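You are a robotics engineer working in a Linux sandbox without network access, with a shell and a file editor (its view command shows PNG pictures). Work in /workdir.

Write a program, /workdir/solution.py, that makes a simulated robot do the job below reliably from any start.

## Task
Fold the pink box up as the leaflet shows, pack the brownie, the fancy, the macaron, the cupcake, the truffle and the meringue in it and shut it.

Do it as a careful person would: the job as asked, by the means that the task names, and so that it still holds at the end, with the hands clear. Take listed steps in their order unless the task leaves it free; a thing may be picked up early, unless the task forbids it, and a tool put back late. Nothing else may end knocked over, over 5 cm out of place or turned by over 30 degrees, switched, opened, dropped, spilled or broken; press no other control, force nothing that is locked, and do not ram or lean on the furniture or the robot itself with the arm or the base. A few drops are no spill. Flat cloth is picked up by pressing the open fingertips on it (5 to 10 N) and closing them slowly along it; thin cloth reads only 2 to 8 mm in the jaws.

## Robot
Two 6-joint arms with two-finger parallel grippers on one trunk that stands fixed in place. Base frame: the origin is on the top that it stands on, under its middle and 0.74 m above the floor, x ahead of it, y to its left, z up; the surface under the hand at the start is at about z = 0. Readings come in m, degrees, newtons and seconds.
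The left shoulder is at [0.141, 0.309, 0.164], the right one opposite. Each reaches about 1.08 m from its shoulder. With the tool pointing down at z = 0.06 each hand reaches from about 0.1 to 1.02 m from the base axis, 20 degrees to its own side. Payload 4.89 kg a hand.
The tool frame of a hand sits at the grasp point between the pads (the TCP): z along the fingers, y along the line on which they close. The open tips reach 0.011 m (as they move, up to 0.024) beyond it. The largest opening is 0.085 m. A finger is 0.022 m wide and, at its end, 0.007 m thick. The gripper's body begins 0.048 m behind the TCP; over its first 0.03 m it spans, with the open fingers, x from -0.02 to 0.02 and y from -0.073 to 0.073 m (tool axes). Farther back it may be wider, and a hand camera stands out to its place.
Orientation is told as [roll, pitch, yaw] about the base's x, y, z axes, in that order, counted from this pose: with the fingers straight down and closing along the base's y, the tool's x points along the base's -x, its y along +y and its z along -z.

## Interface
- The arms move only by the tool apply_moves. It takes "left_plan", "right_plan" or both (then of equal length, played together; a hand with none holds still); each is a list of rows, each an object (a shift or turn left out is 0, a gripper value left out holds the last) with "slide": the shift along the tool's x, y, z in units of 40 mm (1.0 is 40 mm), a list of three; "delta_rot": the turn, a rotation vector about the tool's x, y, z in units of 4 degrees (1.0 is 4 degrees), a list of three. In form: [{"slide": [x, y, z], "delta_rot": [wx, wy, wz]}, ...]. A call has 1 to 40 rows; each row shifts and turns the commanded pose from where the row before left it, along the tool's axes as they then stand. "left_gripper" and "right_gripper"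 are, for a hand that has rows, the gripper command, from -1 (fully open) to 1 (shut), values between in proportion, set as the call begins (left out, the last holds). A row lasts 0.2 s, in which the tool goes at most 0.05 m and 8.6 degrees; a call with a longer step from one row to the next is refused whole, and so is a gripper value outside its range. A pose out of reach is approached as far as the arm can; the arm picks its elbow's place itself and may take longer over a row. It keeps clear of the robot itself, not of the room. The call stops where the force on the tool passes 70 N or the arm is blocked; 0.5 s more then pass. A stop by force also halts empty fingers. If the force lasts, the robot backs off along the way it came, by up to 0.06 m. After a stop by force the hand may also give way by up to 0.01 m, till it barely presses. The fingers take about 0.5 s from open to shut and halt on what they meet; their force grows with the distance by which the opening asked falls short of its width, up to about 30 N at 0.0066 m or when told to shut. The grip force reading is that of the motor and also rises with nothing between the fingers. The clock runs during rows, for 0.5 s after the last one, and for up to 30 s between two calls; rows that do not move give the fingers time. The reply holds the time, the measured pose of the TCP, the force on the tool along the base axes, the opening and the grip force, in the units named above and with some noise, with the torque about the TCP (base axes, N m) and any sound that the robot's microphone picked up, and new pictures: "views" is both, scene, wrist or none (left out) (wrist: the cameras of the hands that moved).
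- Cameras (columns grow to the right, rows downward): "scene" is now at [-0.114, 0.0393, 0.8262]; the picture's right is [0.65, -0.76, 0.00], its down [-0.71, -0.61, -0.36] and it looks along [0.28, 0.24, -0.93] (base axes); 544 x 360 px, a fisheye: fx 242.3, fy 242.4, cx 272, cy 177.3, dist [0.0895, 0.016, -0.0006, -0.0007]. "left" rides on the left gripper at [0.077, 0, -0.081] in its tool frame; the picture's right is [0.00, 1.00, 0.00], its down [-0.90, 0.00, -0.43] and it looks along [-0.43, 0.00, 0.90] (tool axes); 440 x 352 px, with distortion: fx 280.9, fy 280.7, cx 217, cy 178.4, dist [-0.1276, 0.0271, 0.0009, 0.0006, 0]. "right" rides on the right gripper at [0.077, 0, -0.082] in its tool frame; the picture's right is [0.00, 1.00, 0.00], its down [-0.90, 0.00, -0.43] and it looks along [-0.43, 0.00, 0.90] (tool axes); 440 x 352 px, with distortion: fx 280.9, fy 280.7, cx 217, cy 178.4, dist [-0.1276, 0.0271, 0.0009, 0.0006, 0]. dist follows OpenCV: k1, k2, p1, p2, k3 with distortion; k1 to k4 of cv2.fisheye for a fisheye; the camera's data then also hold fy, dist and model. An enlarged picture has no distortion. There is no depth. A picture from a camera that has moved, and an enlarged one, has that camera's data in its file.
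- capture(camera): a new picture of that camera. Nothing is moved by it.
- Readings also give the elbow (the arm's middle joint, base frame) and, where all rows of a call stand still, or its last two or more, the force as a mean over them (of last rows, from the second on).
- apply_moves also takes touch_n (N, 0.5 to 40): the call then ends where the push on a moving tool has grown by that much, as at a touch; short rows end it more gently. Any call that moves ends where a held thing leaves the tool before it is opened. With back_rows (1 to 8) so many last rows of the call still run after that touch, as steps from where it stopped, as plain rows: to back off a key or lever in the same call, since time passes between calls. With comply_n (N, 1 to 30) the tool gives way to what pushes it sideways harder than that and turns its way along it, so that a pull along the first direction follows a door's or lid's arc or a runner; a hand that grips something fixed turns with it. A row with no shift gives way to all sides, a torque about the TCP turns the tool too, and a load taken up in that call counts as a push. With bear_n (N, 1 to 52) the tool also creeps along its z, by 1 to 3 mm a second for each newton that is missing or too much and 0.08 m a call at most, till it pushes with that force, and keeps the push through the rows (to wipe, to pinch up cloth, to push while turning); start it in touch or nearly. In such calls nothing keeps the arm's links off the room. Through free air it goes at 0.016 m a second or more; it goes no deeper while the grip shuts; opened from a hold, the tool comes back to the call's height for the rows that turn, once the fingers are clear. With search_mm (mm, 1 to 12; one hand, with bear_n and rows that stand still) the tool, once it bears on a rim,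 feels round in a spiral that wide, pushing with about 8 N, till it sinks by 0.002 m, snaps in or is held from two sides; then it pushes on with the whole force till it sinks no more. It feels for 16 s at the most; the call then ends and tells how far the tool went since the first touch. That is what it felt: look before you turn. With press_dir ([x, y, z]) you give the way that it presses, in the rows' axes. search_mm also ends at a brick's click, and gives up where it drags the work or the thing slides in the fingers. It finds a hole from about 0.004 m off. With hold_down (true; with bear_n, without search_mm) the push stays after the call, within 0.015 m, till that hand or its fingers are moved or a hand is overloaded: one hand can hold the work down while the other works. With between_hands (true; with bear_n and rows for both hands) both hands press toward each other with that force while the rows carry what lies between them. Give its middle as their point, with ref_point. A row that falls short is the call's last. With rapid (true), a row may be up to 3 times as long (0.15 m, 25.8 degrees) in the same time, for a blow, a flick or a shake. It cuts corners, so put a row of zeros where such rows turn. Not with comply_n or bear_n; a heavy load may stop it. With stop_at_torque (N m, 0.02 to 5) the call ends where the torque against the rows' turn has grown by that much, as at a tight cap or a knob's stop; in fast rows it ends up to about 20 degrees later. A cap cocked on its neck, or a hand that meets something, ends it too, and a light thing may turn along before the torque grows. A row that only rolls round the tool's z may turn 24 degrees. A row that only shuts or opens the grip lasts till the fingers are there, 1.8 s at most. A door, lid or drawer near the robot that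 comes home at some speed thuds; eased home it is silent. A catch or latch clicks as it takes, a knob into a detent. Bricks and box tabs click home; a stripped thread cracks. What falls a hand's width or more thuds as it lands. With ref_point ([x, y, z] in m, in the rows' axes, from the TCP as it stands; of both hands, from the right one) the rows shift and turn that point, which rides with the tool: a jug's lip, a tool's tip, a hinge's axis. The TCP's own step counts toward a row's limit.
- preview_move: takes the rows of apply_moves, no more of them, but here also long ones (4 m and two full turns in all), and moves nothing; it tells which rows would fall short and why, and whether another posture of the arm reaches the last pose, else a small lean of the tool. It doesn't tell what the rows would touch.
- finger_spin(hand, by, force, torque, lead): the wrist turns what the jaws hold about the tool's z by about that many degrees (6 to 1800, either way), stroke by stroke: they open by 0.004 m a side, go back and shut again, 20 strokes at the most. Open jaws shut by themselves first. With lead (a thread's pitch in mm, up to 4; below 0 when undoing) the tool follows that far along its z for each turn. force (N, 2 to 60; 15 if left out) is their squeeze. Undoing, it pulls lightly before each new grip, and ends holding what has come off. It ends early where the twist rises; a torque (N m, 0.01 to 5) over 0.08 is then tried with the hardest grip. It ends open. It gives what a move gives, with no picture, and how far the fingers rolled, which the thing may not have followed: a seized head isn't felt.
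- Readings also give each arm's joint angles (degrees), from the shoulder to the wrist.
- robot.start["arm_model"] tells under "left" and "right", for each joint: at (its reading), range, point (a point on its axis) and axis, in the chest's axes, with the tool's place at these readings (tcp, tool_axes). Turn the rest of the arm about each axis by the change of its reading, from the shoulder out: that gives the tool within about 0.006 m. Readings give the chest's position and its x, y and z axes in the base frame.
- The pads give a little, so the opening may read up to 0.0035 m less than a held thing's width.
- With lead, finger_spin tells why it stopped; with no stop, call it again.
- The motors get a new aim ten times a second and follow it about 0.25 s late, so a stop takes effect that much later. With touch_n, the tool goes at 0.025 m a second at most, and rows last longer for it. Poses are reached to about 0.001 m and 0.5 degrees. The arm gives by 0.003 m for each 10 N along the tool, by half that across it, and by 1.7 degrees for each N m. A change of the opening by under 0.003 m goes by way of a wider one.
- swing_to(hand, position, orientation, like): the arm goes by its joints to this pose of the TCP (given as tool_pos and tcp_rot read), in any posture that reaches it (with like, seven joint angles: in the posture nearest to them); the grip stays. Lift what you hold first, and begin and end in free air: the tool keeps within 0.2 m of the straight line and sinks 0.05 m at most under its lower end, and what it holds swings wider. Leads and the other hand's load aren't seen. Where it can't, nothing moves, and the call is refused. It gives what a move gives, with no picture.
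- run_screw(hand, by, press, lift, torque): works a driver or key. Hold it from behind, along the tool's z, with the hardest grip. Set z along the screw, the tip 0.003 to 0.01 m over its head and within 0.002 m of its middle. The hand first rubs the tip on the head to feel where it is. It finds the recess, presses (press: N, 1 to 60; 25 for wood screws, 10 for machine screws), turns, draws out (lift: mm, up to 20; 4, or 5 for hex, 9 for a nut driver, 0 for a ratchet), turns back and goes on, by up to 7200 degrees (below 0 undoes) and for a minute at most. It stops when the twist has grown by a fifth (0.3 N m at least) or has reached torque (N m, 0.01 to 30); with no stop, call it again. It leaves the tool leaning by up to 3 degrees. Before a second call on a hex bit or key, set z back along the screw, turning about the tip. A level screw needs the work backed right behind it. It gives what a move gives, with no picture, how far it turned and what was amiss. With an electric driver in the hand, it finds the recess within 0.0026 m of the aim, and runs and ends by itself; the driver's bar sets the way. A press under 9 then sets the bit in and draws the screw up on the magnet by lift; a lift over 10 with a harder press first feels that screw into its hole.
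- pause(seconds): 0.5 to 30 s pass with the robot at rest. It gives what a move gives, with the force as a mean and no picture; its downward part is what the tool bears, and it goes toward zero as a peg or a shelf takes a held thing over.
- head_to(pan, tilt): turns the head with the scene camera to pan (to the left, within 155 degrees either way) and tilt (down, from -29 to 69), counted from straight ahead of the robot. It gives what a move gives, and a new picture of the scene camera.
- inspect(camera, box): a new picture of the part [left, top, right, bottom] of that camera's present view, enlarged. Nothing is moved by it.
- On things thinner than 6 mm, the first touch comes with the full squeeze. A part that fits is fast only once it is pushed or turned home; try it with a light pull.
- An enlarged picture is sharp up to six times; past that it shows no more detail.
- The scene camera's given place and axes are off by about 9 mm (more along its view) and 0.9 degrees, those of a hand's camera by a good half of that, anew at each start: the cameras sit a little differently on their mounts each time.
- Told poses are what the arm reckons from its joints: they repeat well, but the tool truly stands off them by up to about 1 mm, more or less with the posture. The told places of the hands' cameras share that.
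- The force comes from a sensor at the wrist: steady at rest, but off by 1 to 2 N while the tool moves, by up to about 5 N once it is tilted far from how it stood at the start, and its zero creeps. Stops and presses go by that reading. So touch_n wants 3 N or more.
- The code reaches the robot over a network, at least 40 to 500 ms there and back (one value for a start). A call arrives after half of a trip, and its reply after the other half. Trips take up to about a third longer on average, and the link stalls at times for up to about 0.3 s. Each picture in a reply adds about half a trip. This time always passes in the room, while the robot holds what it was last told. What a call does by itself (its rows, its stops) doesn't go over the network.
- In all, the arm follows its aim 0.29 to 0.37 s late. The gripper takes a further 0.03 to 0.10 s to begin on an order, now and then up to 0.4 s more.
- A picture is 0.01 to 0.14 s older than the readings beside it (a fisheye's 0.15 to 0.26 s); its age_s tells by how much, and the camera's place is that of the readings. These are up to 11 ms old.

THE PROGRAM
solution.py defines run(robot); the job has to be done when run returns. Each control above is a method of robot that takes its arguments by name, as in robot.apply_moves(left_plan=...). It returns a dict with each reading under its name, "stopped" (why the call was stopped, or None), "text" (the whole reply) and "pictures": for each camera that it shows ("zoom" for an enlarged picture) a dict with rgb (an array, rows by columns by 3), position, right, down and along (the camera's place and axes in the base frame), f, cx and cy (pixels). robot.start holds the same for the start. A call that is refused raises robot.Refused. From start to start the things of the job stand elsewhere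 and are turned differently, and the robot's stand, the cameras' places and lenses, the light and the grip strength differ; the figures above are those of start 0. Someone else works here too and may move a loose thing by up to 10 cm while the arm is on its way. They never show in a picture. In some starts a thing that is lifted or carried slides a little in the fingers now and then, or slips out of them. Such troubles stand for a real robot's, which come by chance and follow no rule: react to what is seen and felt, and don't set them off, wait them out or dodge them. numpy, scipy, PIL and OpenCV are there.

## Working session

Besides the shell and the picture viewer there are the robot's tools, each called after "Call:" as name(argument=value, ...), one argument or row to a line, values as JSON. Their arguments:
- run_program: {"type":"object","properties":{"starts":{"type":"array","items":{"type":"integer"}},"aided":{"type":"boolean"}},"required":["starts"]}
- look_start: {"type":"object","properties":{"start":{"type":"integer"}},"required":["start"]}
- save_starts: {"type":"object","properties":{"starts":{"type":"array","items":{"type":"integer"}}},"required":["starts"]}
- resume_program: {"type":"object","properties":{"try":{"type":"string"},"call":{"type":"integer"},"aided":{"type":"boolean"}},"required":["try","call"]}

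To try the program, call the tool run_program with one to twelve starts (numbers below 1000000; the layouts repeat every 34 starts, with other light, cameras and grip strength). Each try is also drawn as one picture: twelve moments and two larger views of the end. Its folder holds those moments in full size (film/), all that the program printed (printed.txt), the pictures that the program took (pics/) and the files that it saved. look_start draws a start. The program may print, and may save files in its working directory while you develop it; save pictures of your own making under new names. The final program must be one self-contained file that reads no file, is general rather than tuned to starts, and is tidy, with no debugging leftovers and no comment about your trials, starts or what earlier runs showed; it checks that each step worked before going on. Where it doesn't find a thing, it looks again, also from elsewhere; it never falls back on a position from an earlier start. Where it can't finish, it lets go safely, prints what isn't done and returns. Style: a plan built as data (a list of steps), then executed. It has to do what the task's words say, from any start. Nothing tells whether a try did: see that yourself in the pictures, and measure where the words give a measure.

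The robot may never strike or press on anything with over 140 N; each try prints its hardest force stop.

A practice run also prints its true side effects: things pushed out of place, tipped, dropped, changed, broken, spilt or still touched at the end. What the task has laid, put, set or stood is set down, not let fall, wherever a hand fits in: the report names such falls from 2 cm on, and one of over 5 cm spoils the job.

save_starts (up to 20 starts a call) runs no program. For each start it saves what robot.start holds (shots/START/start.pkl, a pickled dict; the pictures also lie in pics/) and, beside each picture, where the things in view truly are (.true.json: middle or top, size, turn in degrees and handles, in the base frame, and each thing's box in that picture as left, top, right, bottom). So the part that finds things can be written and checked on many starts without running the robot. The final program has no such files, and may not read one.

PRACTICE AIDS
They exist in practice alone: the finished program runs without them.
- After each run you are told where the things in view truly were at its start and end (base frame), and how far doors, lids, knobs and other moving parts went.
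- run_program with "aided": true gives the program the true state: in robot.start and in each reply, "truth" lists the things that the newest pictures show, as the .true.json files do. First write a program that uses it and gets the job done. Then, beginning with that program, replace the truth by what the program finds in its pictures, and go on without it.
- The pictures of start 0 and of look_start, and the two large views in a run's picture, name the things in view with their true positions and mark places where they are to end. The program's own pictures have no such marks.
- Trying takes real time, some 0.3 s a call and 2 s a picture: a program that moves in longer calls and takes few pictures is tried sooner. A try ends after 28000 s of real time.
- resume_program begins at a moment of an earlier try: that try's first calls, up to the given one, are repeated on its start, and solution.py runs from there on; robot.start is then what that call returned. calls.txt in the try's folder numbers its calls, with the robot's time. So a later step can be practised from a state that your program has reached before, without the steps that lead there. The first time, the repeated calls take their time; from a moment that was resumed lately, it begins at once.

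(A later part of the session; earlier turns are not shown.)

View /workdir/runs/084_start28/film.png

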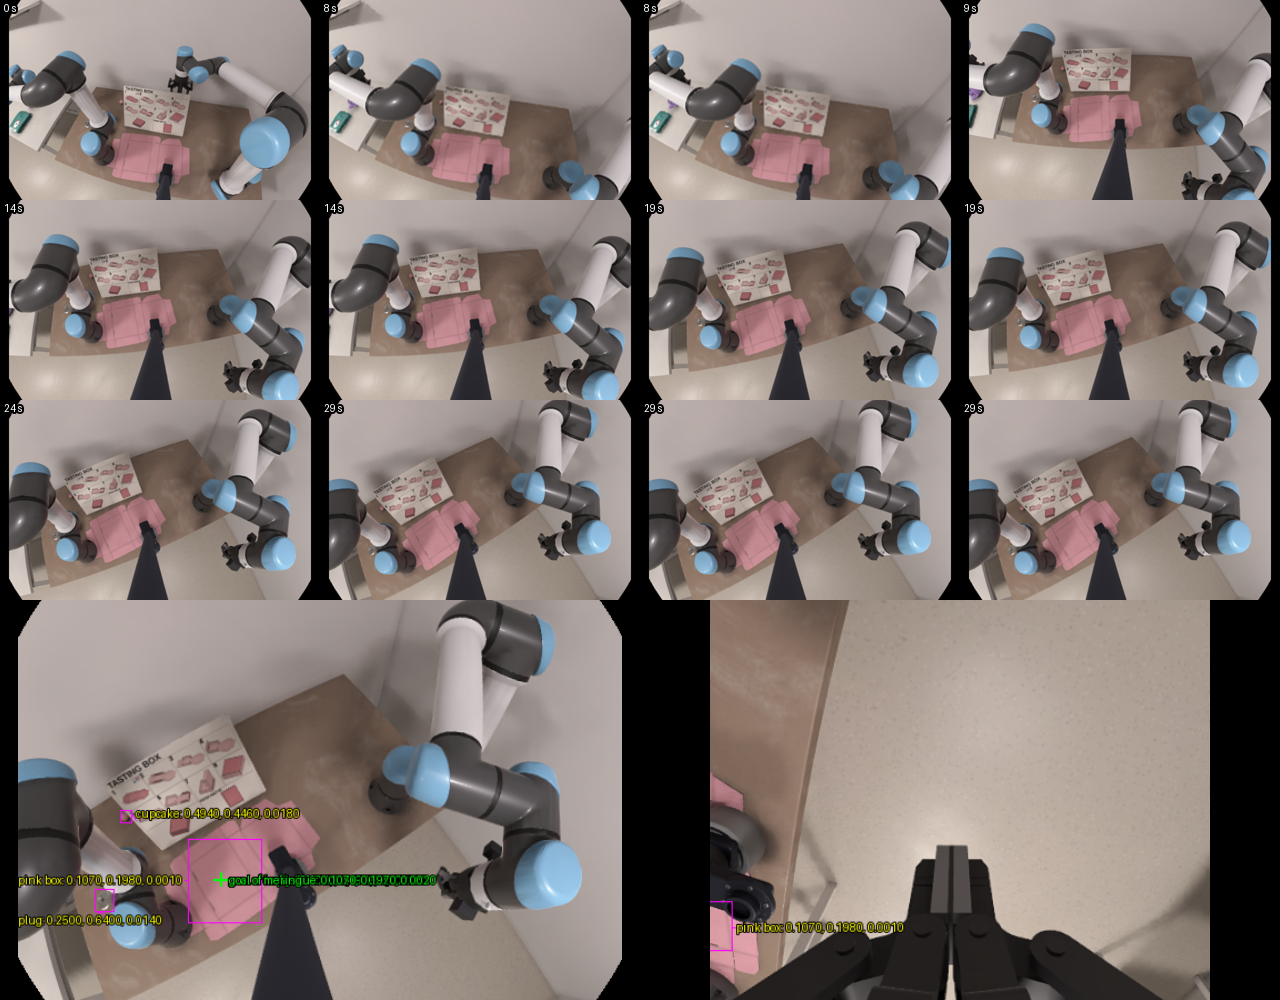

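```bash
cd /workdir && cat src/a_geometry.py src/b_motion.py
```

```text
"""Folds the pink box, packs the six sweets in it and shuts it.

Lengths are in mm and angles in degrees. A pose is a 4 x 4 matrix. The box frame sits in the
middle of the box's floor, with X toward its left side and Y toward its front wall.
"""
import re
from collections import namedtuple
from functools import partial

import cv2
import numpy as np
from scipy.optimize import least_squares, minimize
from scipy.spatial.transform import Rotation


class Trouble(Exception):
    """A step cannot be done, or did not work."""


# ---------------------------------------------------------------- geometry

UP = np.array([0.0, 0.0, 1.0])
FINGERS_DOWN = np.diag([-1.0, 1.0, -1.0])


def sin(angle):
    return np.sin(np.radians(angle))


def cos(angle):
    return np.cos(np.radians(angle))


def atan2(y, x):
    return np.degrees(np.arctan2(y, x))


def dot(a, b):
    return np.einsum("...i,...i->...", a, b)


def norm(a):
    return np.linalg.norm(a, axis=-1)


def turn(axis, angle):
    return Rotation.from_rotvec(np.multiply(axis, np.radians(angle))).as_matrix()


def frame(origin=(0, 0, 0), axes=np.eye(3)):
    pose = np.eye(4)
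    pose[:3, :3], pose[:3, 3] = axes, origin
    return pose


def on_table(x, y, yaw):
    return frame((x, y, 0), turn(UP, yaw))


def carry(pose, points):
    return np.asarray(points, float) @ pose[:3, :3].T + pose[:3, 3]


def raised(pose, height):
    return frame(UP * height) @ pose


def hand_axes(yaw, lean=0, toward=0):
    """Fingers down and turned by yaw, with the wrist leaning over toward a direction."""
    return turn((-sin(toward), cos(toward), 0), lean) @ turn(UP, yaw) @ FINGERS_DOWN


def segment_gaps(a, b):
    """Distances between segments, given as (..., 2, 3) arrays."""
    u, v, r = a[..., 1, :] - a[..., 0, :], b[..., 1, :] - b[..., 0, :], a[..., 0, :] - b[..., 0, :]
    uu, vv, uv, ur, vr = dot(u, u), dot(v, v), dot(u, v), dot(u, r), dot(v, r)
    s = np.clip((uv * vr - ur * vv) / (uu * vv - uv * uv + 1e-3), 0, 1)
    t = np.clip((uv * s + vr) / vv, 0, 1)
    s = np.clip((uv * t - ur) / uu, 0, 1)
    return norm(r + s[..., None] * u - t[..., None] * v)


def capsule_gaps(a, radii_a, b, radii_b):
    """Free space between each capsule of a and each capsule of b."""
    return segment_gaps(a[..., :, None, :, :], b[..., None, :, :, :]) - radii_a[:, None] - radii_b


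# ---------------------------------------------------------------- the box

CARD = 1.6
Panel = namedtuple("Panel", "parent crease outward outline")


def oblong(x0, x1, y0, y1):
    return [(x0, y0), (x1, y0), (x1, y1), (x0, y1)]


def with_right_twins(panels):
    for name, p in list(panels.items()):
        if name.startswith("left"):
            crease, outward, *outline = [(-x, y) for x, y in [p.crease, p.outward] + p.outline[::-1]]
            panels[name.replace("left", "right")] = Panel(
                p.parent.replace("left", "right"), crease, outward, outline)
    return panels


PANELS = with_right_twins({
    "floor": Panel(None, None, None, oblong(-101, 101, -80, 79.3)),
    "front wall": Panel("floor", (0, 79.3), (0, 1), oblong(-101, 101, 79.3, 131.7)),
    "wall top": Panel("front wall", (0, 131.7), (0, 1), oblong(-99, 99, 131.7, 135.9)),
    "inner wall": Panel("wall top", (0, 135.9), (0, 1), [(-99, 135.9), (99, 135.9), (96, 186.8), (-96, 186.8)]),
    "back wall": Panel("floor", (0, -80), (0, -1), oblong(-101, 101, -132, -80)),
    "lid": Panel("back wall", (0, -132), (0, -1), oblong(-98, 98, -284, -132)),
    "lid flap": Panel("lid", (0, -284), (0, -1), [(-94, -284), (-82, -330.5), (82, -330.5), (94, -284)]),
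    "left side": Panel("floor", (101, 0), (1, 0), oblong(101, 153.6, -78.3, 77.3)),
    "left front ear": Panel("left side", (127, 77.3), (0, 1),
                            [(103.5, 77.3), (152.3, 77.3), (152.3, 117), (141.8, 136.8), (103.5, 136.8)]),
    "left back ear": Panel("left side", (127, -78.3), (0, -1),
                           [(103.5, -78.3), (103.5, -136), (141.8, -136), (152.3, -117), (152.3, -78.3)]),
    "left lid wing": Panel("lid", (98, -224), (1, 0),
                           [(98, -137), (98, -281.3), (143, -263.8), (143, -186), (127.6, -158.8),
                            (115.8, -145.5), (105, -139.3)]),
})


def panel_poses(angles):
    """What carries each panel from the flat blank to its place, for these crease angles."""
    poses = {"floor": frame(UP * CARD / 2)}
    for name, p in PANELS.items():
        if p.parent:
            crease = np.array([*p.crease, 0])
            axes = turn((p.outward[1], -p.outward[0], 0), angles.get(name, 0))
            poses[name] = poses[p.parent] @ frame(crease - axes @ crease, axes)
    return poses


def box_outlines(place, angles):
    base = on_table(*place)
    return {name: carry(base @ pose, [(x, y, 0) for x, y in PANELS[name].outline])
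            for name, pose in panel_poses(angles).items()}


def box_edges(place, angles):
    return np.concatenate([np.stack([c, np.roll(c, -1, 0)], 1)
                           for c in box_outlines(place, angles).values()])


# The squeezes are how far past its width the jaws may be asked to shut, from the lightest to the
# most that it bears.
Sweet = namedtuple("Sweet", "length width height cornered squeezes")
SWEETS = {
    "brownie": Sweet(46, 34, 22, True, np.linspace(2.1, 2.3, 2)),
    "fancy": Sweet(40, 40, 24, True, np.linspace(1.2, 3.2, 6)),
    "macaron": Sweet(41, 41, 23, False, np.linspace(0.5, 3.3, 8)),
    "cupcake": Sweet(40, 40, 37, False, np.linspace(3.3, 3.6, 2)),
    "truffle": Sweet(31, 31, 27, False, np.linspace(1.6, 3.6, 6)),
    "meringue": Sweet(40, 40, 31, False, np.linspace(0.4, 3.7, 12)),
}


def twist_between(sweet, place, earlier):
    """The least turn that takes a sweet from one place to another."""
    period = 90 if sweet.length == sweet.width else 180
    return (place[2] - earlier[2] + period / 2) % period - period / 2


# ---------------------------------------------------------------- the robot's body

HANDS = ("left", "right")
OTHER = {"left": "right", "right": "left"}
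MIRROR = {"left": np.array([1, -1, 1]), "right": np.array([1, 1, 1])}
ARM_FOOT = np.array([60, -420, 164])
JOINT_RANGE = np.array([[-170, 170], [-95, 112], [2, 164], [-66, 273], [8, 170], [-175, 175]])
WIDEST = 85
FINGERTIPS = np.array([11, 6.8])
# Capsules: base, shoulder, upper arm, elbow, forearm, three of the wrist, then those of the hand.
RADII = np.array([75, 84, 55, 78, 42, 40, 40, 40, 40, 22, 24, 24, 15, 15, 11, 11])
MAST = np.array([[(0, 0, -10), (0, 0, 40)], [(-60, 0, 90), (45, 0, 90)], [(0, 0, 100), (-160, 0, 820)]])
MAST_RADII = np.array([52, 30, 20])
FEET = np.array([MAST[0], [(60, -420, 0), (60, -420, 60)]])
FEET_RADII = np.array([52, 97])


def tip_reach(width):
    """How far the fingertips stand out beyond the TCP at this opening."""
    return np.sqrt(57.5 ** 2 - (width / 2 - 5.65) ** 2) - 33


def tip_pose(point, axes, width=0):
    return frame(np.asarray(point, float) - axes[:, 2] * tip_reach(width), axes)


def tip_extent(axes, direction):
    """How far the shut fingertips reach from their middle in a direction."""
    return np.abs(np.asarray(direction) @ axes[:, :2]) @ FINGERTIPS


def hand_capsules(width):
    tip = tip_reach(width)
    body = [[(0, 0, -180), (0, 0, -115)], [(0, -20, -70), (0, 20, -70)],
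            [(-38, 0, -110), (-38, 0, -95)], [(82, -5, -100), (82, 5, -100)]]
    links = [[(0, s * (width / 2 + 22), tip - 54), (0, s * (51 + width * 0.12), -65 - width / 4)]
             for s in (1, -1)]
    fingers = [[(0, s * (width / 2 + 4), tip - 9), (0, s * (width / 2 + 7), tip - 50)] for s in (1, -1)]
    return np.array(body + links + fingers)


def arm_joints(hand, poses):
    """The six joint angles for each pose of the TCP."""
    x, z, p = (np.asarray(poses)[..., :3, i] * MIRROR[hand] for i in (0, 2, 3))
    wrist = p - 242 * z - ARM_FOOT
    reach = np.sqrt(np.maximum(norm(wrist[..., :2]) ** 2 - 134 ** 2, 0))
    pan = (atan2(wrist[..., 1], wrist[..., 0]) - atan2(134, reach) + 180) % 360 - 180
    ahead = np.stack([cos(pan), sin(pan), 0 * pan], -1)
    pitch = atan2(-dot(z, ahead), -z[..., 2])
    swing = np.degrees(np.arccos(np.clip(dot(z, np.cross(UP, ahead)), -1, 1)))
    link = ahead * cos(pitch)[..., None] - UP * sin(pitch)[..., None]
    u, v = dot(wrist - 100 * link, ahead), (wrist - 100 * link)[..., 2]
    elbow = np.degrees(np.arccos(np.clip((u * u + v * v - 425 ** 2 - 392 ** 2) / (2 * 425 * 392), -1, 1)))
    lift = atan2(u, v) - atan2(392 * sin(elbow), 425 + 392 * cos(elbow))
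    roll = atan2(dot(x, np.cross(link, z)), -dot(x, link))
    return np.stack([pan, lift, elbow, lift + elbow - pitch, swing, roll], -1)


def arm_shape(hand, joints, width):
    """The poses of the TCP (n, 4, 4) and the arm's capsules (n, 16, 2, 3) for rows of joint angles."""
    pan, lift, elbow, bend, swing, roll = np.atleast_2d(joints).T[..., None]
    ahead = np.hstack([cos(pan), sin(pan), 0 * pan])
    side = np.cross(UP, ahead)
    pitch = lift + elbow - bend
    upper = 425 * (ahead * sin(lift) + UP * cos(lift))
    w1 = upper + 392 * (ahead * sin(lift + elbow) + UP * cos(lift + elbow)) + 7 * side
    link = ahead * cos(pitch) - UP * sin(pitch)
    w2 = w1 + 127 * side
    w3 = w2 + 100 * link
    z = side * cos(swing) - sin(swing) * (ahead * sin(pitch) + UP * cos(pitch))
    x = np.cross(link, z) * sin(roll) - link * cos(roll)
    ends = [(0 * z - 100 * UP, 0 * z + 20 * UP), (38 * side, 158 * side),
            (138 * side, 138 * side + 0.94 * upper), (upper + 27 * side, upper + 147 * side),
            (upper + 7 * side, w1), (w1 - 20 * side, w1 + 120 * side),
            (w2 - 10 * link, w3 + 10 * link), (w3 - 20 * z, w3 + 60 * z)]
    mirror = MIRROR[hand]
    arm = (np.transpose(ends, (2, 0, 1, 3)) + ARM_FOOT) * mirror
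    x, z, p = x * mirror, z * mirror, (w3 + 242 * z + ARM_FOOT) * mirror
    poses = np.tile(np.eye(4), (len(p), 1, 1))
    poses[:, :3] = np.stack([x, np.cross(z, x), z, p], -1)
    gripper = p[:, None, None] + np.einsum("nij,cej->ncei", poses[:, :3, :3], hand_capsules(width))
    return poses, np.concatenate([arm, gripper], 1)


def body_clearance(joints, capsules):
    """Free space of one arm to the mast, to its own base and to its joint stops."""
    own = capsule_gaps(capsules[:, 5:], RADII[5:], capsules[:, :5], RADII[:5])
    own[:, :3, 4] = np.inf
    mast = capsule_gaps(capsules[:, 2:], RADII[2:], MAST, MAST_RADII)
    stops = np.minimum(joints - JOINT_RANGE[:, 0], JOINT_RANGE[:, 1] - joints).min(-1)
    _, lift, elbow, bend = joints.T[:4]
    reach = 425 * sin(lift) + 392 * sin(lift + elbow) + 100 * cos(lift + elbow - bend)
    return np.minimum.reduce([own.min((1, 2)), mast.min((1, 2)) + 7, 7 * stops, reach - 85])


# ---------------------------------------------------------------- moving the arms

FAST, SLOW = 48, 12  # mm in a row of 0.2 s
ROW_TURN = 8.4
ELBOW_ROOM = 950  # how far to either side the arms may swing
LEAFLET_SIZE = np.array([193, 420, 270])
LEAFLET_SLOPE = 33
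PARKED = {"left": frame((380, 330, 330), hand_axes(-45)), "right": frame((-250, -260, 300), hand_axes(110))}
ASIDE = {**PARKED, "left": frame((230, 760, 380), hand_axes(20))}


class Arms:
    """Moves the hands, and keeps them clear of the robot and of what is known to stand around."""

    def __init__(self, robot):
        self.robot = robot
        self.reply = robot.start
        self.aim = {h: self.pose(h) for h in HANDS}
        self.width = {h: self.opening(h) for h in HANDS}
        self.leaflet = None  # x, y and yaw of the middle of its front foot
        self.wall = None  # the same, for the wall behind the table
        self.edges = np.zeros((0, 2, 3))
        self.clicks = 0  # heard so far
        self.random = np.random.default_rng(0)

    def pose(self, hand):
        axes = Rotation.from_euler("xyz", self.reply[hand + "_tcp_rot"], degrees=True).as_matrix()
        return frame(np.multiply(self.reply[hand + "_tool_pos"], 1000), axes @ FINGERS_DOWN)

    def opening(self, hand):
        return 1000 * self.reply[hand + "_opening"]

    def note(self, reply):
        self.reply = reply
        self.clicks += reply["text"].count("click")

    def wait(self, seconds):
        self.note(self.robot.pause(seconds=seconds))
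        return self.reply

    def grip(self, hand):
        """The force of the jaws, once it has settled."""
        return np.median([self.wait(0.5)[hand + "_grasp_force"] for _ in range(3)])

    def force(self, hand):
        return np.array(self.reply[hand + "_wrist_force"])

    def body(self):
        """The capsules of the whole robot as it stands, and their radii."""
        shapes = [arm_shape(h, arm_joints(h, self.pose(h)), self.opening(h))[1][0] for h in HANDS]
        return np.concatenate(shapes + [MAST, FEET]), np.concatenate([RADII + 2, RADII + 2, MAST_RADII, FEET_RADII])

    def in_rows(self, paths):
        """Cuts lists of (pose, pace), run together, into the poses between rows. A repeat is a rest."""
        poses = {h: [self.aim[h]] for h in paths}
        for i in range(max(map(len, paths.values()))):
            steps, count = {}, 1
            for h, path in paths.items():
                goal, pace = path[min(i, len(path) - 1)]
                at = poses[h][-1]
                shift = goal[:3, 3] - at[:3, 3]
                twist = Rotation.from_matrix(at[:3, :3].T @ goal[:3, :3]).as_rotvec(degrees=True)
                steps[h] = at, shift, twist
                count = max(count, int(np.ceil(max(norm(shift) / pace, norm(twist) / ROW_TURN) - 1e-6)))
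            for h, (at, shift, twist) in steps.items():
                poses[h] += [frame(at[:3, 3] + shift * t, at[:3, :3] @ turn(twist, t))
                             for t in np.arange(1, count + 1) / count]
        return {h: np.array(p) for h, p in poses.items()}

    @staticmethod
    def plans(poses):
        return {h + "_plan": [{"slide": (step[:3, 3] / 40).tolist(),
                               "delta_rot": (Rotation.from_matrix(step[:3, :3]).as_rotvec(degrees=True) / 4).tolist()}
                              for step in np.linalg.inv(p[:-1]) @ p[1:]] for h, p in poses.items()}

    def allowed(self, paths):
        """Whether the controller would run these paths to their end."""
        poses = self.in_rows(paths)
        picks = np.unique(np.linspace(0, max(map(len, poses.values())) - 1, 41).round().astype(int))
        return "short" not in self.robot.preview_move(**self.plans({h: p[picks] for h, p in poses.items()}))["text"]

    def move(self, paths, widths=None, patience=4, **options):
        """Runs the paths.

        The robot also stops where a light grip loses its force. The move then goes on: the
        cameras tell afterward whether the thing is still held.
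        """
        poses = self.in_rows(paths)
        self.width.update(widths or {})
        grips = {h + "_gripper": float(np.clip(1 - 2 * w / WIDEST, -1, 1)) for h, w in (widths or {}).items()}
        for first in range(0, max(map(len, poses.values())) - 1, 40):
            part = {h: poses[h][first:first + 41] for h in paths}
            self.note(self.robot.apply_moves(**self.plans(part), **grips, **options))
            cut = self.reply["stopped"] or "out of reach" * ("out of reach" in self.reply["text"])
            self.aim.update({h: self.pose(h) if cut else part[h][-1] for h in paths})
            slack = re.search(r"(?:row (\d+).*)?left the tool", cut)
            if slack and patience:
                remaining = {h: [(p, FAST) for p in poses[h][first + int(slack[1] or 1):]] for h in paths}
                return self.move(remaining, widths, patience - 1, **options)
            if cut:
                raise Trouble(f"a move was cut short: {cut}")

    def set_jaws(self, hand, width):
        self.move({hand: [(self.aim[hand], SLOW)] * 2}, {hand: width})

    def to_furniture(self, points):
        """How far points stand off the wall and the leaflet. Until these are seen, only the air close by is free."""
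        if self.wall is None:
            return np.minimum(580 - points[..., 0], np.maximum(points[..., 2] - LEAFLET_SIZE[2], 240 - points[..., 0]))
        x, y, z = np.moveaxis(carry(np.linalg.inv(on_table(*self.leaflet)), points), -1, 0)
        depth, length, height = LEAFLET_SIZE
        leaflet = np.maximum.reduce([z * sin(LEAFLET_SLOPE) - x * cos(LEAFLET_SLOPE), x - depth,
                                     np.abs(y) - length / 2, z - height])
        wall = -carry(np.linalg.inv(on_table(*self.wall)), points)[..., 0]
        sides = np.minimum(ELBOW_ROOM, 620 + 1.5 * points[..., 2]) - np.abs(points[..., 1])
        return np.minimum.reduce([leaflet, wall, sides])

    def gaps(self, hand, joints, width):
        """Free space of one arm to the furniture and to the robot for rows of joint angles, and its capsules."""
        capsules = arm_shape(hand, joints, width)[1]
        furniture = self.to_furniture(capsules[:, 3:]) - RADII[3:, None]
        return furniture.min((1, 2)), body_clearance(joints, capsules), capsules

    def room(self, hand, joints, width):
        furniture, body, capsules = self.gaps(hand, joints, width)
        return np.minimum(furniture, body), capsules

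    def clearances(self, joints, widths):
        """Free space for rows of twelve joint angles: five columns for hard things, four for table and box."""
        hard, low, shapes = [], [], []
        for h, part in zip(HANDS, np.split(np.atleast_2d(joints), 2, 1)):
            *gaps, capsules = self.gaps(h, part, widths[h])
            shapes.append(capsules)
            hard += gaps
            low += [(capsules[:, 5:, :, 2] - RADII[5:, None]).min((1, 2)) - 50,
                    capsule_gaps(capsules[:, 5:], RADII[5:], self.edges, 0).min((1, 2), initial=99)]
        return np.stack(hard + [capsule_gaps(shapes[0], RADII, shapes[1], RADII).min((1, 2))] + low, 1)

    def joints(self, poses):
        return np.concatenate([arm_joints(h, poses.get(h, self.aim[h])) for h in HANDS])

    def room_alone(self, hand, poses, width, parked=PARKED):
        """Free space of one arm at each of these poses, with the other one out of the way."""
        gaps, capsules = self.room(hand, arm_joints(hand, poses), width)
        other = arm_shape(OTHER[hand], arm_joints(OTHER[hand], parked[OTHER[hand]]), 0)[1]
        return np.minimum(gaps, capsule_gaps(capsules, RADII, other, RADII).min((1, 2)) + 10)

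    def route(self, start, goal, widths, moving, margin):
        """Joint angles that lead from start to goal through free space: two random trees that meet."""
        ends = np.array([start, goal])
        tight = self.clearances(ends, widths) - 3
        growth = (margin - 28) / 60 * np.repeat(["left" in moving, "right" in moving, 1, 0], (2, 2, 1, 4))

        def reach(a, b):
            line = np.linspace(a, b, int(np.abs(b - a).max() / 2.5) + 2)
            away = np.abs(line[:, None] - ends).max(-1, keepdims=True)
            need = np.minimum((tight + growth * away).min(1), margin)
            blocked = (self.clearances(line, widths) < need).any(1)
            return line[max(blocked.argmax() - 2, 0)] if blocked.any() else b

        if reach(start, goal) is goal:
            return [start, goal]
        spread = np.tile([20, 14, 18, 25, 18, 45], 2) * np.repeat([h in moving for h in HANDS], 6)
        trees = [[[start]], [[goal]]]
        for attempt in range(1500):
            target = start + (goal - start) * np.repeat(self.random.random(2), 6)
            target += spread * self.random.normal(size=12) * self.random.uniform(0.1, min(0.3 + attempt / 50, 1.5))
            if attempt % 3 == 2 and attempt > 30:
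                open_air = frame(self.random.uniform((150, -200, 120), (380, 330, 330)), FINGERS_DOWN)
                hand = self.random.choice(list(moving))
                target[6 * HANDS.index(hand):][:5] = arm_joints(hand, open_air)[:5]
            for tree in trees[::1 if attempt % 2 else -1]:
                branch = min(tree, key=lambda b: norm(b[-1] - target))
                target = reach(branch[-1], target)
                tree.append(branch + [target])
            if trees[0][-1][-1] is trees[1][-1][-1]:
                break
        else:
            raise Trouble("no free way for the arms")
        way = trees[0][-1] + trees[1][-1][-2::-1]
        for share in (1, 0.5, 1, 0.5, 0.25, 1, 0.15):
            for i in range(len(way) - 2, 0, -1):
                point = way[i] + share * ((way[i - 1] + way[i + 1]) / 2 - way[i])
                if reach(way[i - 1], point) is point and reach(way[i + 1], point) is point:
                    way[i:i + 1] = [] if share == 1 else [point]
        return way

    def travel(self, goals, widths=None):
        """Takes hands through the air to poses."""
        for h in goals:
            if norm(self.pose(h)[:3, 3] - self.aim[h][:3, 3]) > 2.5 and norm(self.force(h)) < 6:
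                self.aim[h] = self.pose(h)
        planned = {**self.width, **(widths or {})}
        start, goal = self.joints({}), self.joints(goals)
        if self.clearances(goal, planned)[0, :5].min() < -10:
            raise Trouble("no room for the hand")
        for margin in (28, 36, 44, 30, 52, 60):
            way = self.route(start, goal, planned, goals, margin)
            line = np.concatenate([np.linspace(a, b, int(np.abs(b - a).max() * 4) + 2) for a, b in zip(way, way[1:])])
            poses = {h: arm_shape(h, part, 0)[0] for h, part in zip(HANDS, np.split(line, 2, 1)) if h in goals}
            cost = 0
            for p in poses.values():
                steps = np.linalg.inv(p[:-1]) @ p[1:]
                twist = np.degrees(Rotation.from_matrix(steps[:, :3, :3]).magnitude())
                cost = np.maximum(cost, np.maximum(norm(steps[:, :3, 3]) / FAST, twist / ROW_TURN))
            cost = np.append(0, np.cumsum(cost))
            picks = [0]
            while cost[-1] - cost[picks[-1]] > 1:
                picks.append(np.searchsorted(cost, cost[picks[-1]] + 1) - 1)
            paths = {h: [(p, FAST) for p in [*poses[h][picks[1:]], goals[h]]] for h in goals}
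            if self.allowed(paths):
                return self.move(paths, widths)
        raise Trouble("the controller allows no way for the arms")
```

```bash
cd /workdir && cat src/e_job.py | head -290
```

```text
# ---------------------------------------------------------------- the skills

HOLD_TURNS = [(yaw, lean, toward) for lean in (0, 15, 30, 45) for toward in (range(0, 360, 30) if lean else [0])
              for yaw in (range(0, 360, 45) if lean < 40 else (toward, toward + 180))]
GRASP_HEIGHT = 2.5  # of the fingertips over what a sweet stands on
FIRM, LIGHT, EMPTY = 0.75, 0.45, 0.25  # grips, in N, far below what dents a sweet
Grip = namedtuple("Grip", "yaw lean width")
Load = namedtuple("Load", "name grip taken_at in_hand")


def rest(pose, rows):
    return [(pose, SLOW)] * rows


def spread_out(strokes, count=6):
    """A few poses of the strokes that lie far apart."""
    poses = np.array([pose for stroke in strokes for pose, _ in stroke])
    wrists = poses[:, :3] @ (60, 0, -150, 1)
    picks = [0]
    while len(picks) < count:
        picks.append(norm(wrists[:, None] - wrists[picks]).min(1).argmax())
    return poses[picks]


class Job:
    """The skills that the plan's steps name. Each raises Trouble unless it sees that it has worked."""

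    def __init__(self, robot):
        self.arms = Arms(robot)
        self.eyes = Eyes(robot, self.arms)
        self.attempt = 0
        self.held = None
        self.gave_way = {name: [] for name in SWEETS}  # the yaws of grips that did not get firm

    # -- moving about the box

    def box(self):
        return on_table(*self.eyes.place)

    def placed(self, stroke):
        return [(self.box() @ pose, pace) for pose, pace in stroke]

    def stroke(self, hand, stroke, width=None):
        self.arms.move({hand: self.placed(stroke)}, None if width is None else {hand: width})

    def hover(self, goals, widths):
        """Takes hands to poses over the box and parks any other."""
        self.arms.travel({**PARKED, **{h: self.box() @ pose for h, pose in goals.items()}}, widths)
        self.check_place()

    def check_place(self):
        expected = self.eyes.place
        self.eyes.see_box()
        if norm((self.eyes.place - expected) * (1, 1, 3)) > 20:
            raise Trouble("the box has been moved")

    def check_angle(self, name, least):
        self.eyes.see_box(name)
        if self.eyes.angles[name] < least:
            raise Trouble(f"the {name} stands at {self.eyes.angles[name]:.0f} degrees")

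    def bring(self, station):
        """Moves the box to where the arms have room for the next fold."""
        flat = self.eyes.angles.get("left side", 0) < 70
        too_near = max(6 - self.arms.to_furniture(box_edges(station, self.eyes.angles)).min(), 0)
        station = np.subtract(station, (too_near, 0.0, 0.0))
        for _ in range(5):
            if norm((self.eyes.place - station) * (1, 1, 3)) < (14 if flat else 8):
                return
            place = self.eyes.place
            stops = [station, np.append(station[:2], place[2]), np.append(place[:2], station[2])]
            stop = max(stops, key=lambda stop: min(self.room_to_drag([place, stop, station]), 0) // 5)
            (self.slide if flat else self.tow)(stop)
        raise Trouble("the box does not follow the hand")

    def swept(self, stops):
        """The edges of the box all along its way through these places."""
        return np.concatenate([box_edges(place, self.eyes.angles)
                               for a, b in zip(stops, stops[1:]) for place in np.linspace(a, b, 7)])

    def room_to_drag(self, stops):
        edges = self.swept(stops)
        standing = edges[edges[..., 2].max(1) > 10]
        return capsule_gaps(FEET, FEET_RADII, standing, 0).min(initial=self.arms.to_furniture(edges).min())

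    def best_drag(self, grips, station):
        """The hand, pose and opening, out of these, with most room on the way to the station."""
        line = np.array([on_table(*p) for p in np.linspace(self.eyes.place, station, 8)])

        def merit(choice):
            hand, pose, width = choice
            poses = np.concatenate([line @ pose, raised(line[[-1, 0]] @ pose, 65)])
            joints = arm_joints(hand, poses)
            wraps = np.abs(np.diff(joints[:8], axis=0)).max() > 90
            far = np.abs(joints[0] - arm_joints(hand, self.arms.aim[hand])).max()
            return min(self.arms.room_alone(hand, poses, width).min(), 40) - width / 8 - far / 50 - 99 * wraps

        return max(((hand, *grip) for hand in HANDS for grip in grips), key=merit)

    def drag_line(self, pose, station):
        return [(on_table(*p) @ pose, 15) for p in np.linspace(self.eyes.place, station, 5)]

    def slide(self, station):
        """Drags the flat blank by pressing two fingertips on a part that is far out of place."""
        spots = [((128, y), yaw, 26) for y in (106, -107) for yaw in range(0, 360, 45)]
        spots += [((127, 0), yaw, 80) for yaw in (0, 180)]
        if self.eyes.angles.get("left side", 0) > 5:
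            spots = [((0, 105), yaw, 80) for yaw in (90, 270)]
        off = [norm(carry(self.box() - on_table(*station), (*spot, 0))) for spot, _, _ in spots]
        grips = [(tip_pose((*spot, CARD - 3.8), hand_axes(yaw), width), width)
                 for (spot, yaw, width), far in zip(spots, off) if far > 0.6 * max(off)]
        hand, pose, width = self.best_drag(grips, station)
        self.hover({hand: raised(pose, 70)}, {hand: width})
        self.stroke(hand, [(raised(pose, 12), 30), (pose, 6)])
        line = self.drag_line(pose, station)
        self.arms.move({hand: line + [line[-1], (raised(line[-1][0], 70), 25)]})
        self.eyes.place = station
        self.eyes.see_box()

    def tow(self, station):
        """Drags the box by a wall that stands."""
        if "inner wall" in self.eyes.fixed:
            grips = [(wall_grasp(0, 30, yaw), 40) for yaw in (0, 180)]
        else:
            sides = [side for side in ("left side", "right side") if self.eyes.angles.get(side, 0) > 70]
            grips = [(tip_pose((PANELS[side].crease[0], y, 30), hand_axes(yaw)), 40)
                     for side in sides for y in (0, 40, -40) for yaw in (90, 270)]
        hand, pose, width = self.best_drag(grips, station)
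        self.hover({hand: raised(pose, 55)}, {hand: width})
        for height in (30, 0):
            self.stroke(hand, [(raised(pose, height), 14)])
            self.check_place()
        self.pinch(hand, "wall")
        self.arms.move({hand: self.drag_line(pose, station)})
        self.eyes.place = np.array(station, float)
        self.stroke(hand, rest(pose, 2) + [(raised(pose, 55), 28)], width)
        self.eyes.see_box()

    def hold_choices(self, worker, strokes, spots, shapes):
        """Poses in which the other hand can press on the spots, with the room and the cost of each."""
        arms, helper = self.arms, OTHER[worker]
        turns = [hand_axes(*t) for t in HOLD_TURNS]
        holds = np.array([tip_pose((*spot, CARD + tip_extent(axes, UP)), axes) for spot in spots for axes in turns])
        edges = np.concatenate([box_edges(self.eyes.place, {**self.eyes.angles, **s}) for s in shapes])
        edges = edges[edges[..., 2].max(1) > 10]
        joints = arm_joints(helper, self.box() @ holds)
        room, body = arms.room(helper, joints, 0)
        room = np.minimum(room, 2.5 * capsule_gaps(body[:, 8:], RADII[8:], edges, 0).min((1, 2)))
        holds, joints, body, room = (a[room > 0] for a in (holds, joints, body, room))
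        if not len(holds):
            raise Trouble("no room to hold the box")

        def gap_to_worker(body, poses):
            working = arm_shape(worker, arm_joints(worker, self.box() @ poses), 0)[1]
            return capsule_gaps(body[:, None, :14], RADII[:14], working[:, :14], RADII[:14]).min((1, 2, 3))

        room = np.minimum(room, gap_to_worker(body, spread_out(strokes)))
        for height in (30, 65):
            gaps, body = arms.room(helper, arm_joints(helper, raised(self.box() @ holds, height)), 0)
            ends = np.array([strokes[0][0][0], strokes[-1][-1][0]])
            room = np.minimum.reduce([room, gaps, gap_to_worker(body, ends)])
        far = np.abs(joints - arm_joints(helper, arms.aim[helper])).max(1)
        return holds, room, 9 * (1 + holds[:, 2, 2]) + far / 50

    def hold_for(self, worker, strokes, spots, shapes, width=0):
        """Takes the worker to the start of its strokes and presses the box down with the other hand."""
        helper = OTHER[worker]
        holds, room, cost = self.hold_choices(worker, strokes, spots, shapes)
        for enough in (30, 40, 50, 60):
            best = (np.minimum(room, enough + 10 * self.attempt) - cost).argmax()
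            hold = holds[best]
            cost = cost + 99 * (norm(holds[:, :3, 2] - hold[:3, 2]) < 0.01)
            self.hover({worker: strokes[0][0][0], helper: raised(hold, 65)}, {worker: width, helper: 0})
            down = [(raised(hold, 8), 30), (raised(hold, -9), 9)]
            work = strokes[0][:1] * 2 + sum(strokes, [])
            if self.arms.allowed({helper: self.placed(down), worker: self.placed(work)}):
                self.stroke(helper, down)
                if self.arms.force(helper)[2] < 8:
                    raise Trouble("the hand does not bear on the box")
                return
        raise Trouble("no room for both hands")

    def lift_off(self, hand, height=74):
        self.arms.move({hand: [(raised(self.arms.aim[hand], height), 38)]})

    # -- folding

    def survey(self):
        if not self.attempt:
            self.arms.move({h: [(raised(p, max(370 - p[2, 3], 0)), FAST)] for h, p in self.arms.aim.items()})
        self.arms.travel(ASIDE, {"left": 0, "right": 0})
        self.eyes.survey(pan=-8 * self.attempt)

    def calibrate(self):
        """Looks at the flat blank from all round, to learn how the cameras really sit."""
        spots = np.array([(x, y) for x in range(-30, 151, 30) for y in range(-130, 141, 30)])
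        rounds = (0, 150, (90, 110)), (90, 75, (120, -130)), (180, 130, (120, -100)), (270, 75, (90, 140))
        views = []
        for hand in HANDS:
            for yaw, height, aim in rounds[::1 if hand == "right" else -1]:
                poses = self.box() @ np.array([tip_pose((*spot, height), hand_axes(yaw)) for spot in spots])
                room = self.arms.room_alone(hand, poses, 0)
                best = (np.minimum(room, 50) - norm(spots - aim) / 8).argmax()
                if room[best] > 20:
                    self.arms.travel({**PARKED, hand: poses[best]}, {hand: 0})
                    views.append(self.eyes.view(hand))
        if sum(view.camera == "left" for view in views) < 2:
            raise Trouble("no room to look at the blank")
        self.arms.travel(ASIDE)
        self.eyes.calibrate(views)

    def stands(self, name, least):
        """Whether a second look has shown that a fold did work after all."""
        return self.attempt and self.eyes.angles.get(name, 0) >= least

    def fold_panel(self, name, station, hand, style, along, bend, spots, least):
        if self.stands(name, least):
            return
        self.bring(station)
        strokes = style(name, along, min(bend + 3 * self.attempt, 172))
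        self.hold_for(hand, strokes, spots, [{name: 45}, {name: 90}])
        self.eyes.worked.add(name)
        self.stroke(hand, strokes[0])
        self.stroke(hand, strokes[1])
        if bend > 90 + SPRING_BACK:
            self.arms.wait(CREEP_TIME - 0.5)
        self.stroke(hand, strokes[2])
        self.lift_off(OTHER[hand])
        self.check_angle(name, least)

    def fold_ear(self, name, station, hand, yaw, spots):
        """Pinches an ear from above and twists it in."""
        if self.stands(name, 85):
            return
        self.bring(station)
        self.eyes.see_box(name)
        angle = self.eyes.angles[name]
        strokes = ear_strokes(name, yaw, angle + 22 * (angle < 0), 92 + SPRING_BACK + 2 * self.attempt)
        self.hold_for(hand, strokes, spots, [{}, {name: 45}, {name: 90}, {name: 150}], 64 if angle < 30 else 36)
        self.stroke(hand, strokes[0])
        self.check_place()
        self.eyes.worked.add(name)
        self.pinch(hand, name)
        self.stroke(hand, strokes[1])
        self.arms.wait(CREEP_TIME - 0.5)
        self.stroke(hand, strokes[2])
        self.stroke(hand, strokes[3], 22)
        self.lift_off(OTHER[hand])
        self.check_angle(name, 85)

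    def pinch(self, hand, name):
        self.arms.set_jaws(hand, 0)
        if not 0.7 < self.arms.opening(hand) < 10:
            raise Trouble(f"the {name} is not between the fingers")

    def fold_front(self, station, spots):
        """Raises the front wall, rolls the inner wall over the ears and presses its tabs home."""
        if not self.locked():
            if self.stands("front wall", 80):
                self.hover({"left": wall_grasp(0, 85)}, {"left": ROLL_WIDTHS[0]})
                self.stroke("left", [(wall_grasp(0, 11), 16)])
            else:
                self.roll_front(station, spots)
            self.press_tabs()
        self.eyes.fix({name: 90 for name in ("front wall", "wall top", "inner wall", "left side", "right side",
                                             "left front ear", "right front ear")})
        self.eyes.see_box()

    def locked(self):
        """Whether both tabs of the inner wall have clicked home."""
        return self.arms.clicks >= 2

    def roll_front(self, station, spots):
        self.bring(station)
        lift, roll = front_strokes(), roll_strokes(46 if self.eyes.angles.get("wall top", 0) > 30 else 76)
        self.hold_for("left", lift + roll[:1], spots, [{"front wall": 90, "wall top": 22, "inner wall": 32}])
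        self.eyes.worked.add("front wall")
        self.stroke("left", lift[0])
        self.stroke("left", lift[1] + lift[2])
        self.check_angle("front wall", 30)
        self.stroke("left", roll[0], ROLL_WIDTHS[0])
        self.lift_off("right", 25)
        self.arms.edges = box_edges(self.eyes.place, {**self.eyes.angles, "front wall": 90, "inner wall": 50})
        self.arms.travel({"right": PARKED["right"]})
        self.eyes.angles.update({"wall top": 50, "inner wall": 40})
        self.stroke("left", roll[1], ROLL_WIDTHS[1])

    def seat_tabs(self):
        """Shuts the jaws on the double wall by steps, so that the tabs drop into their slots on the way."""
        low = wall_grasp(0, 11)
```

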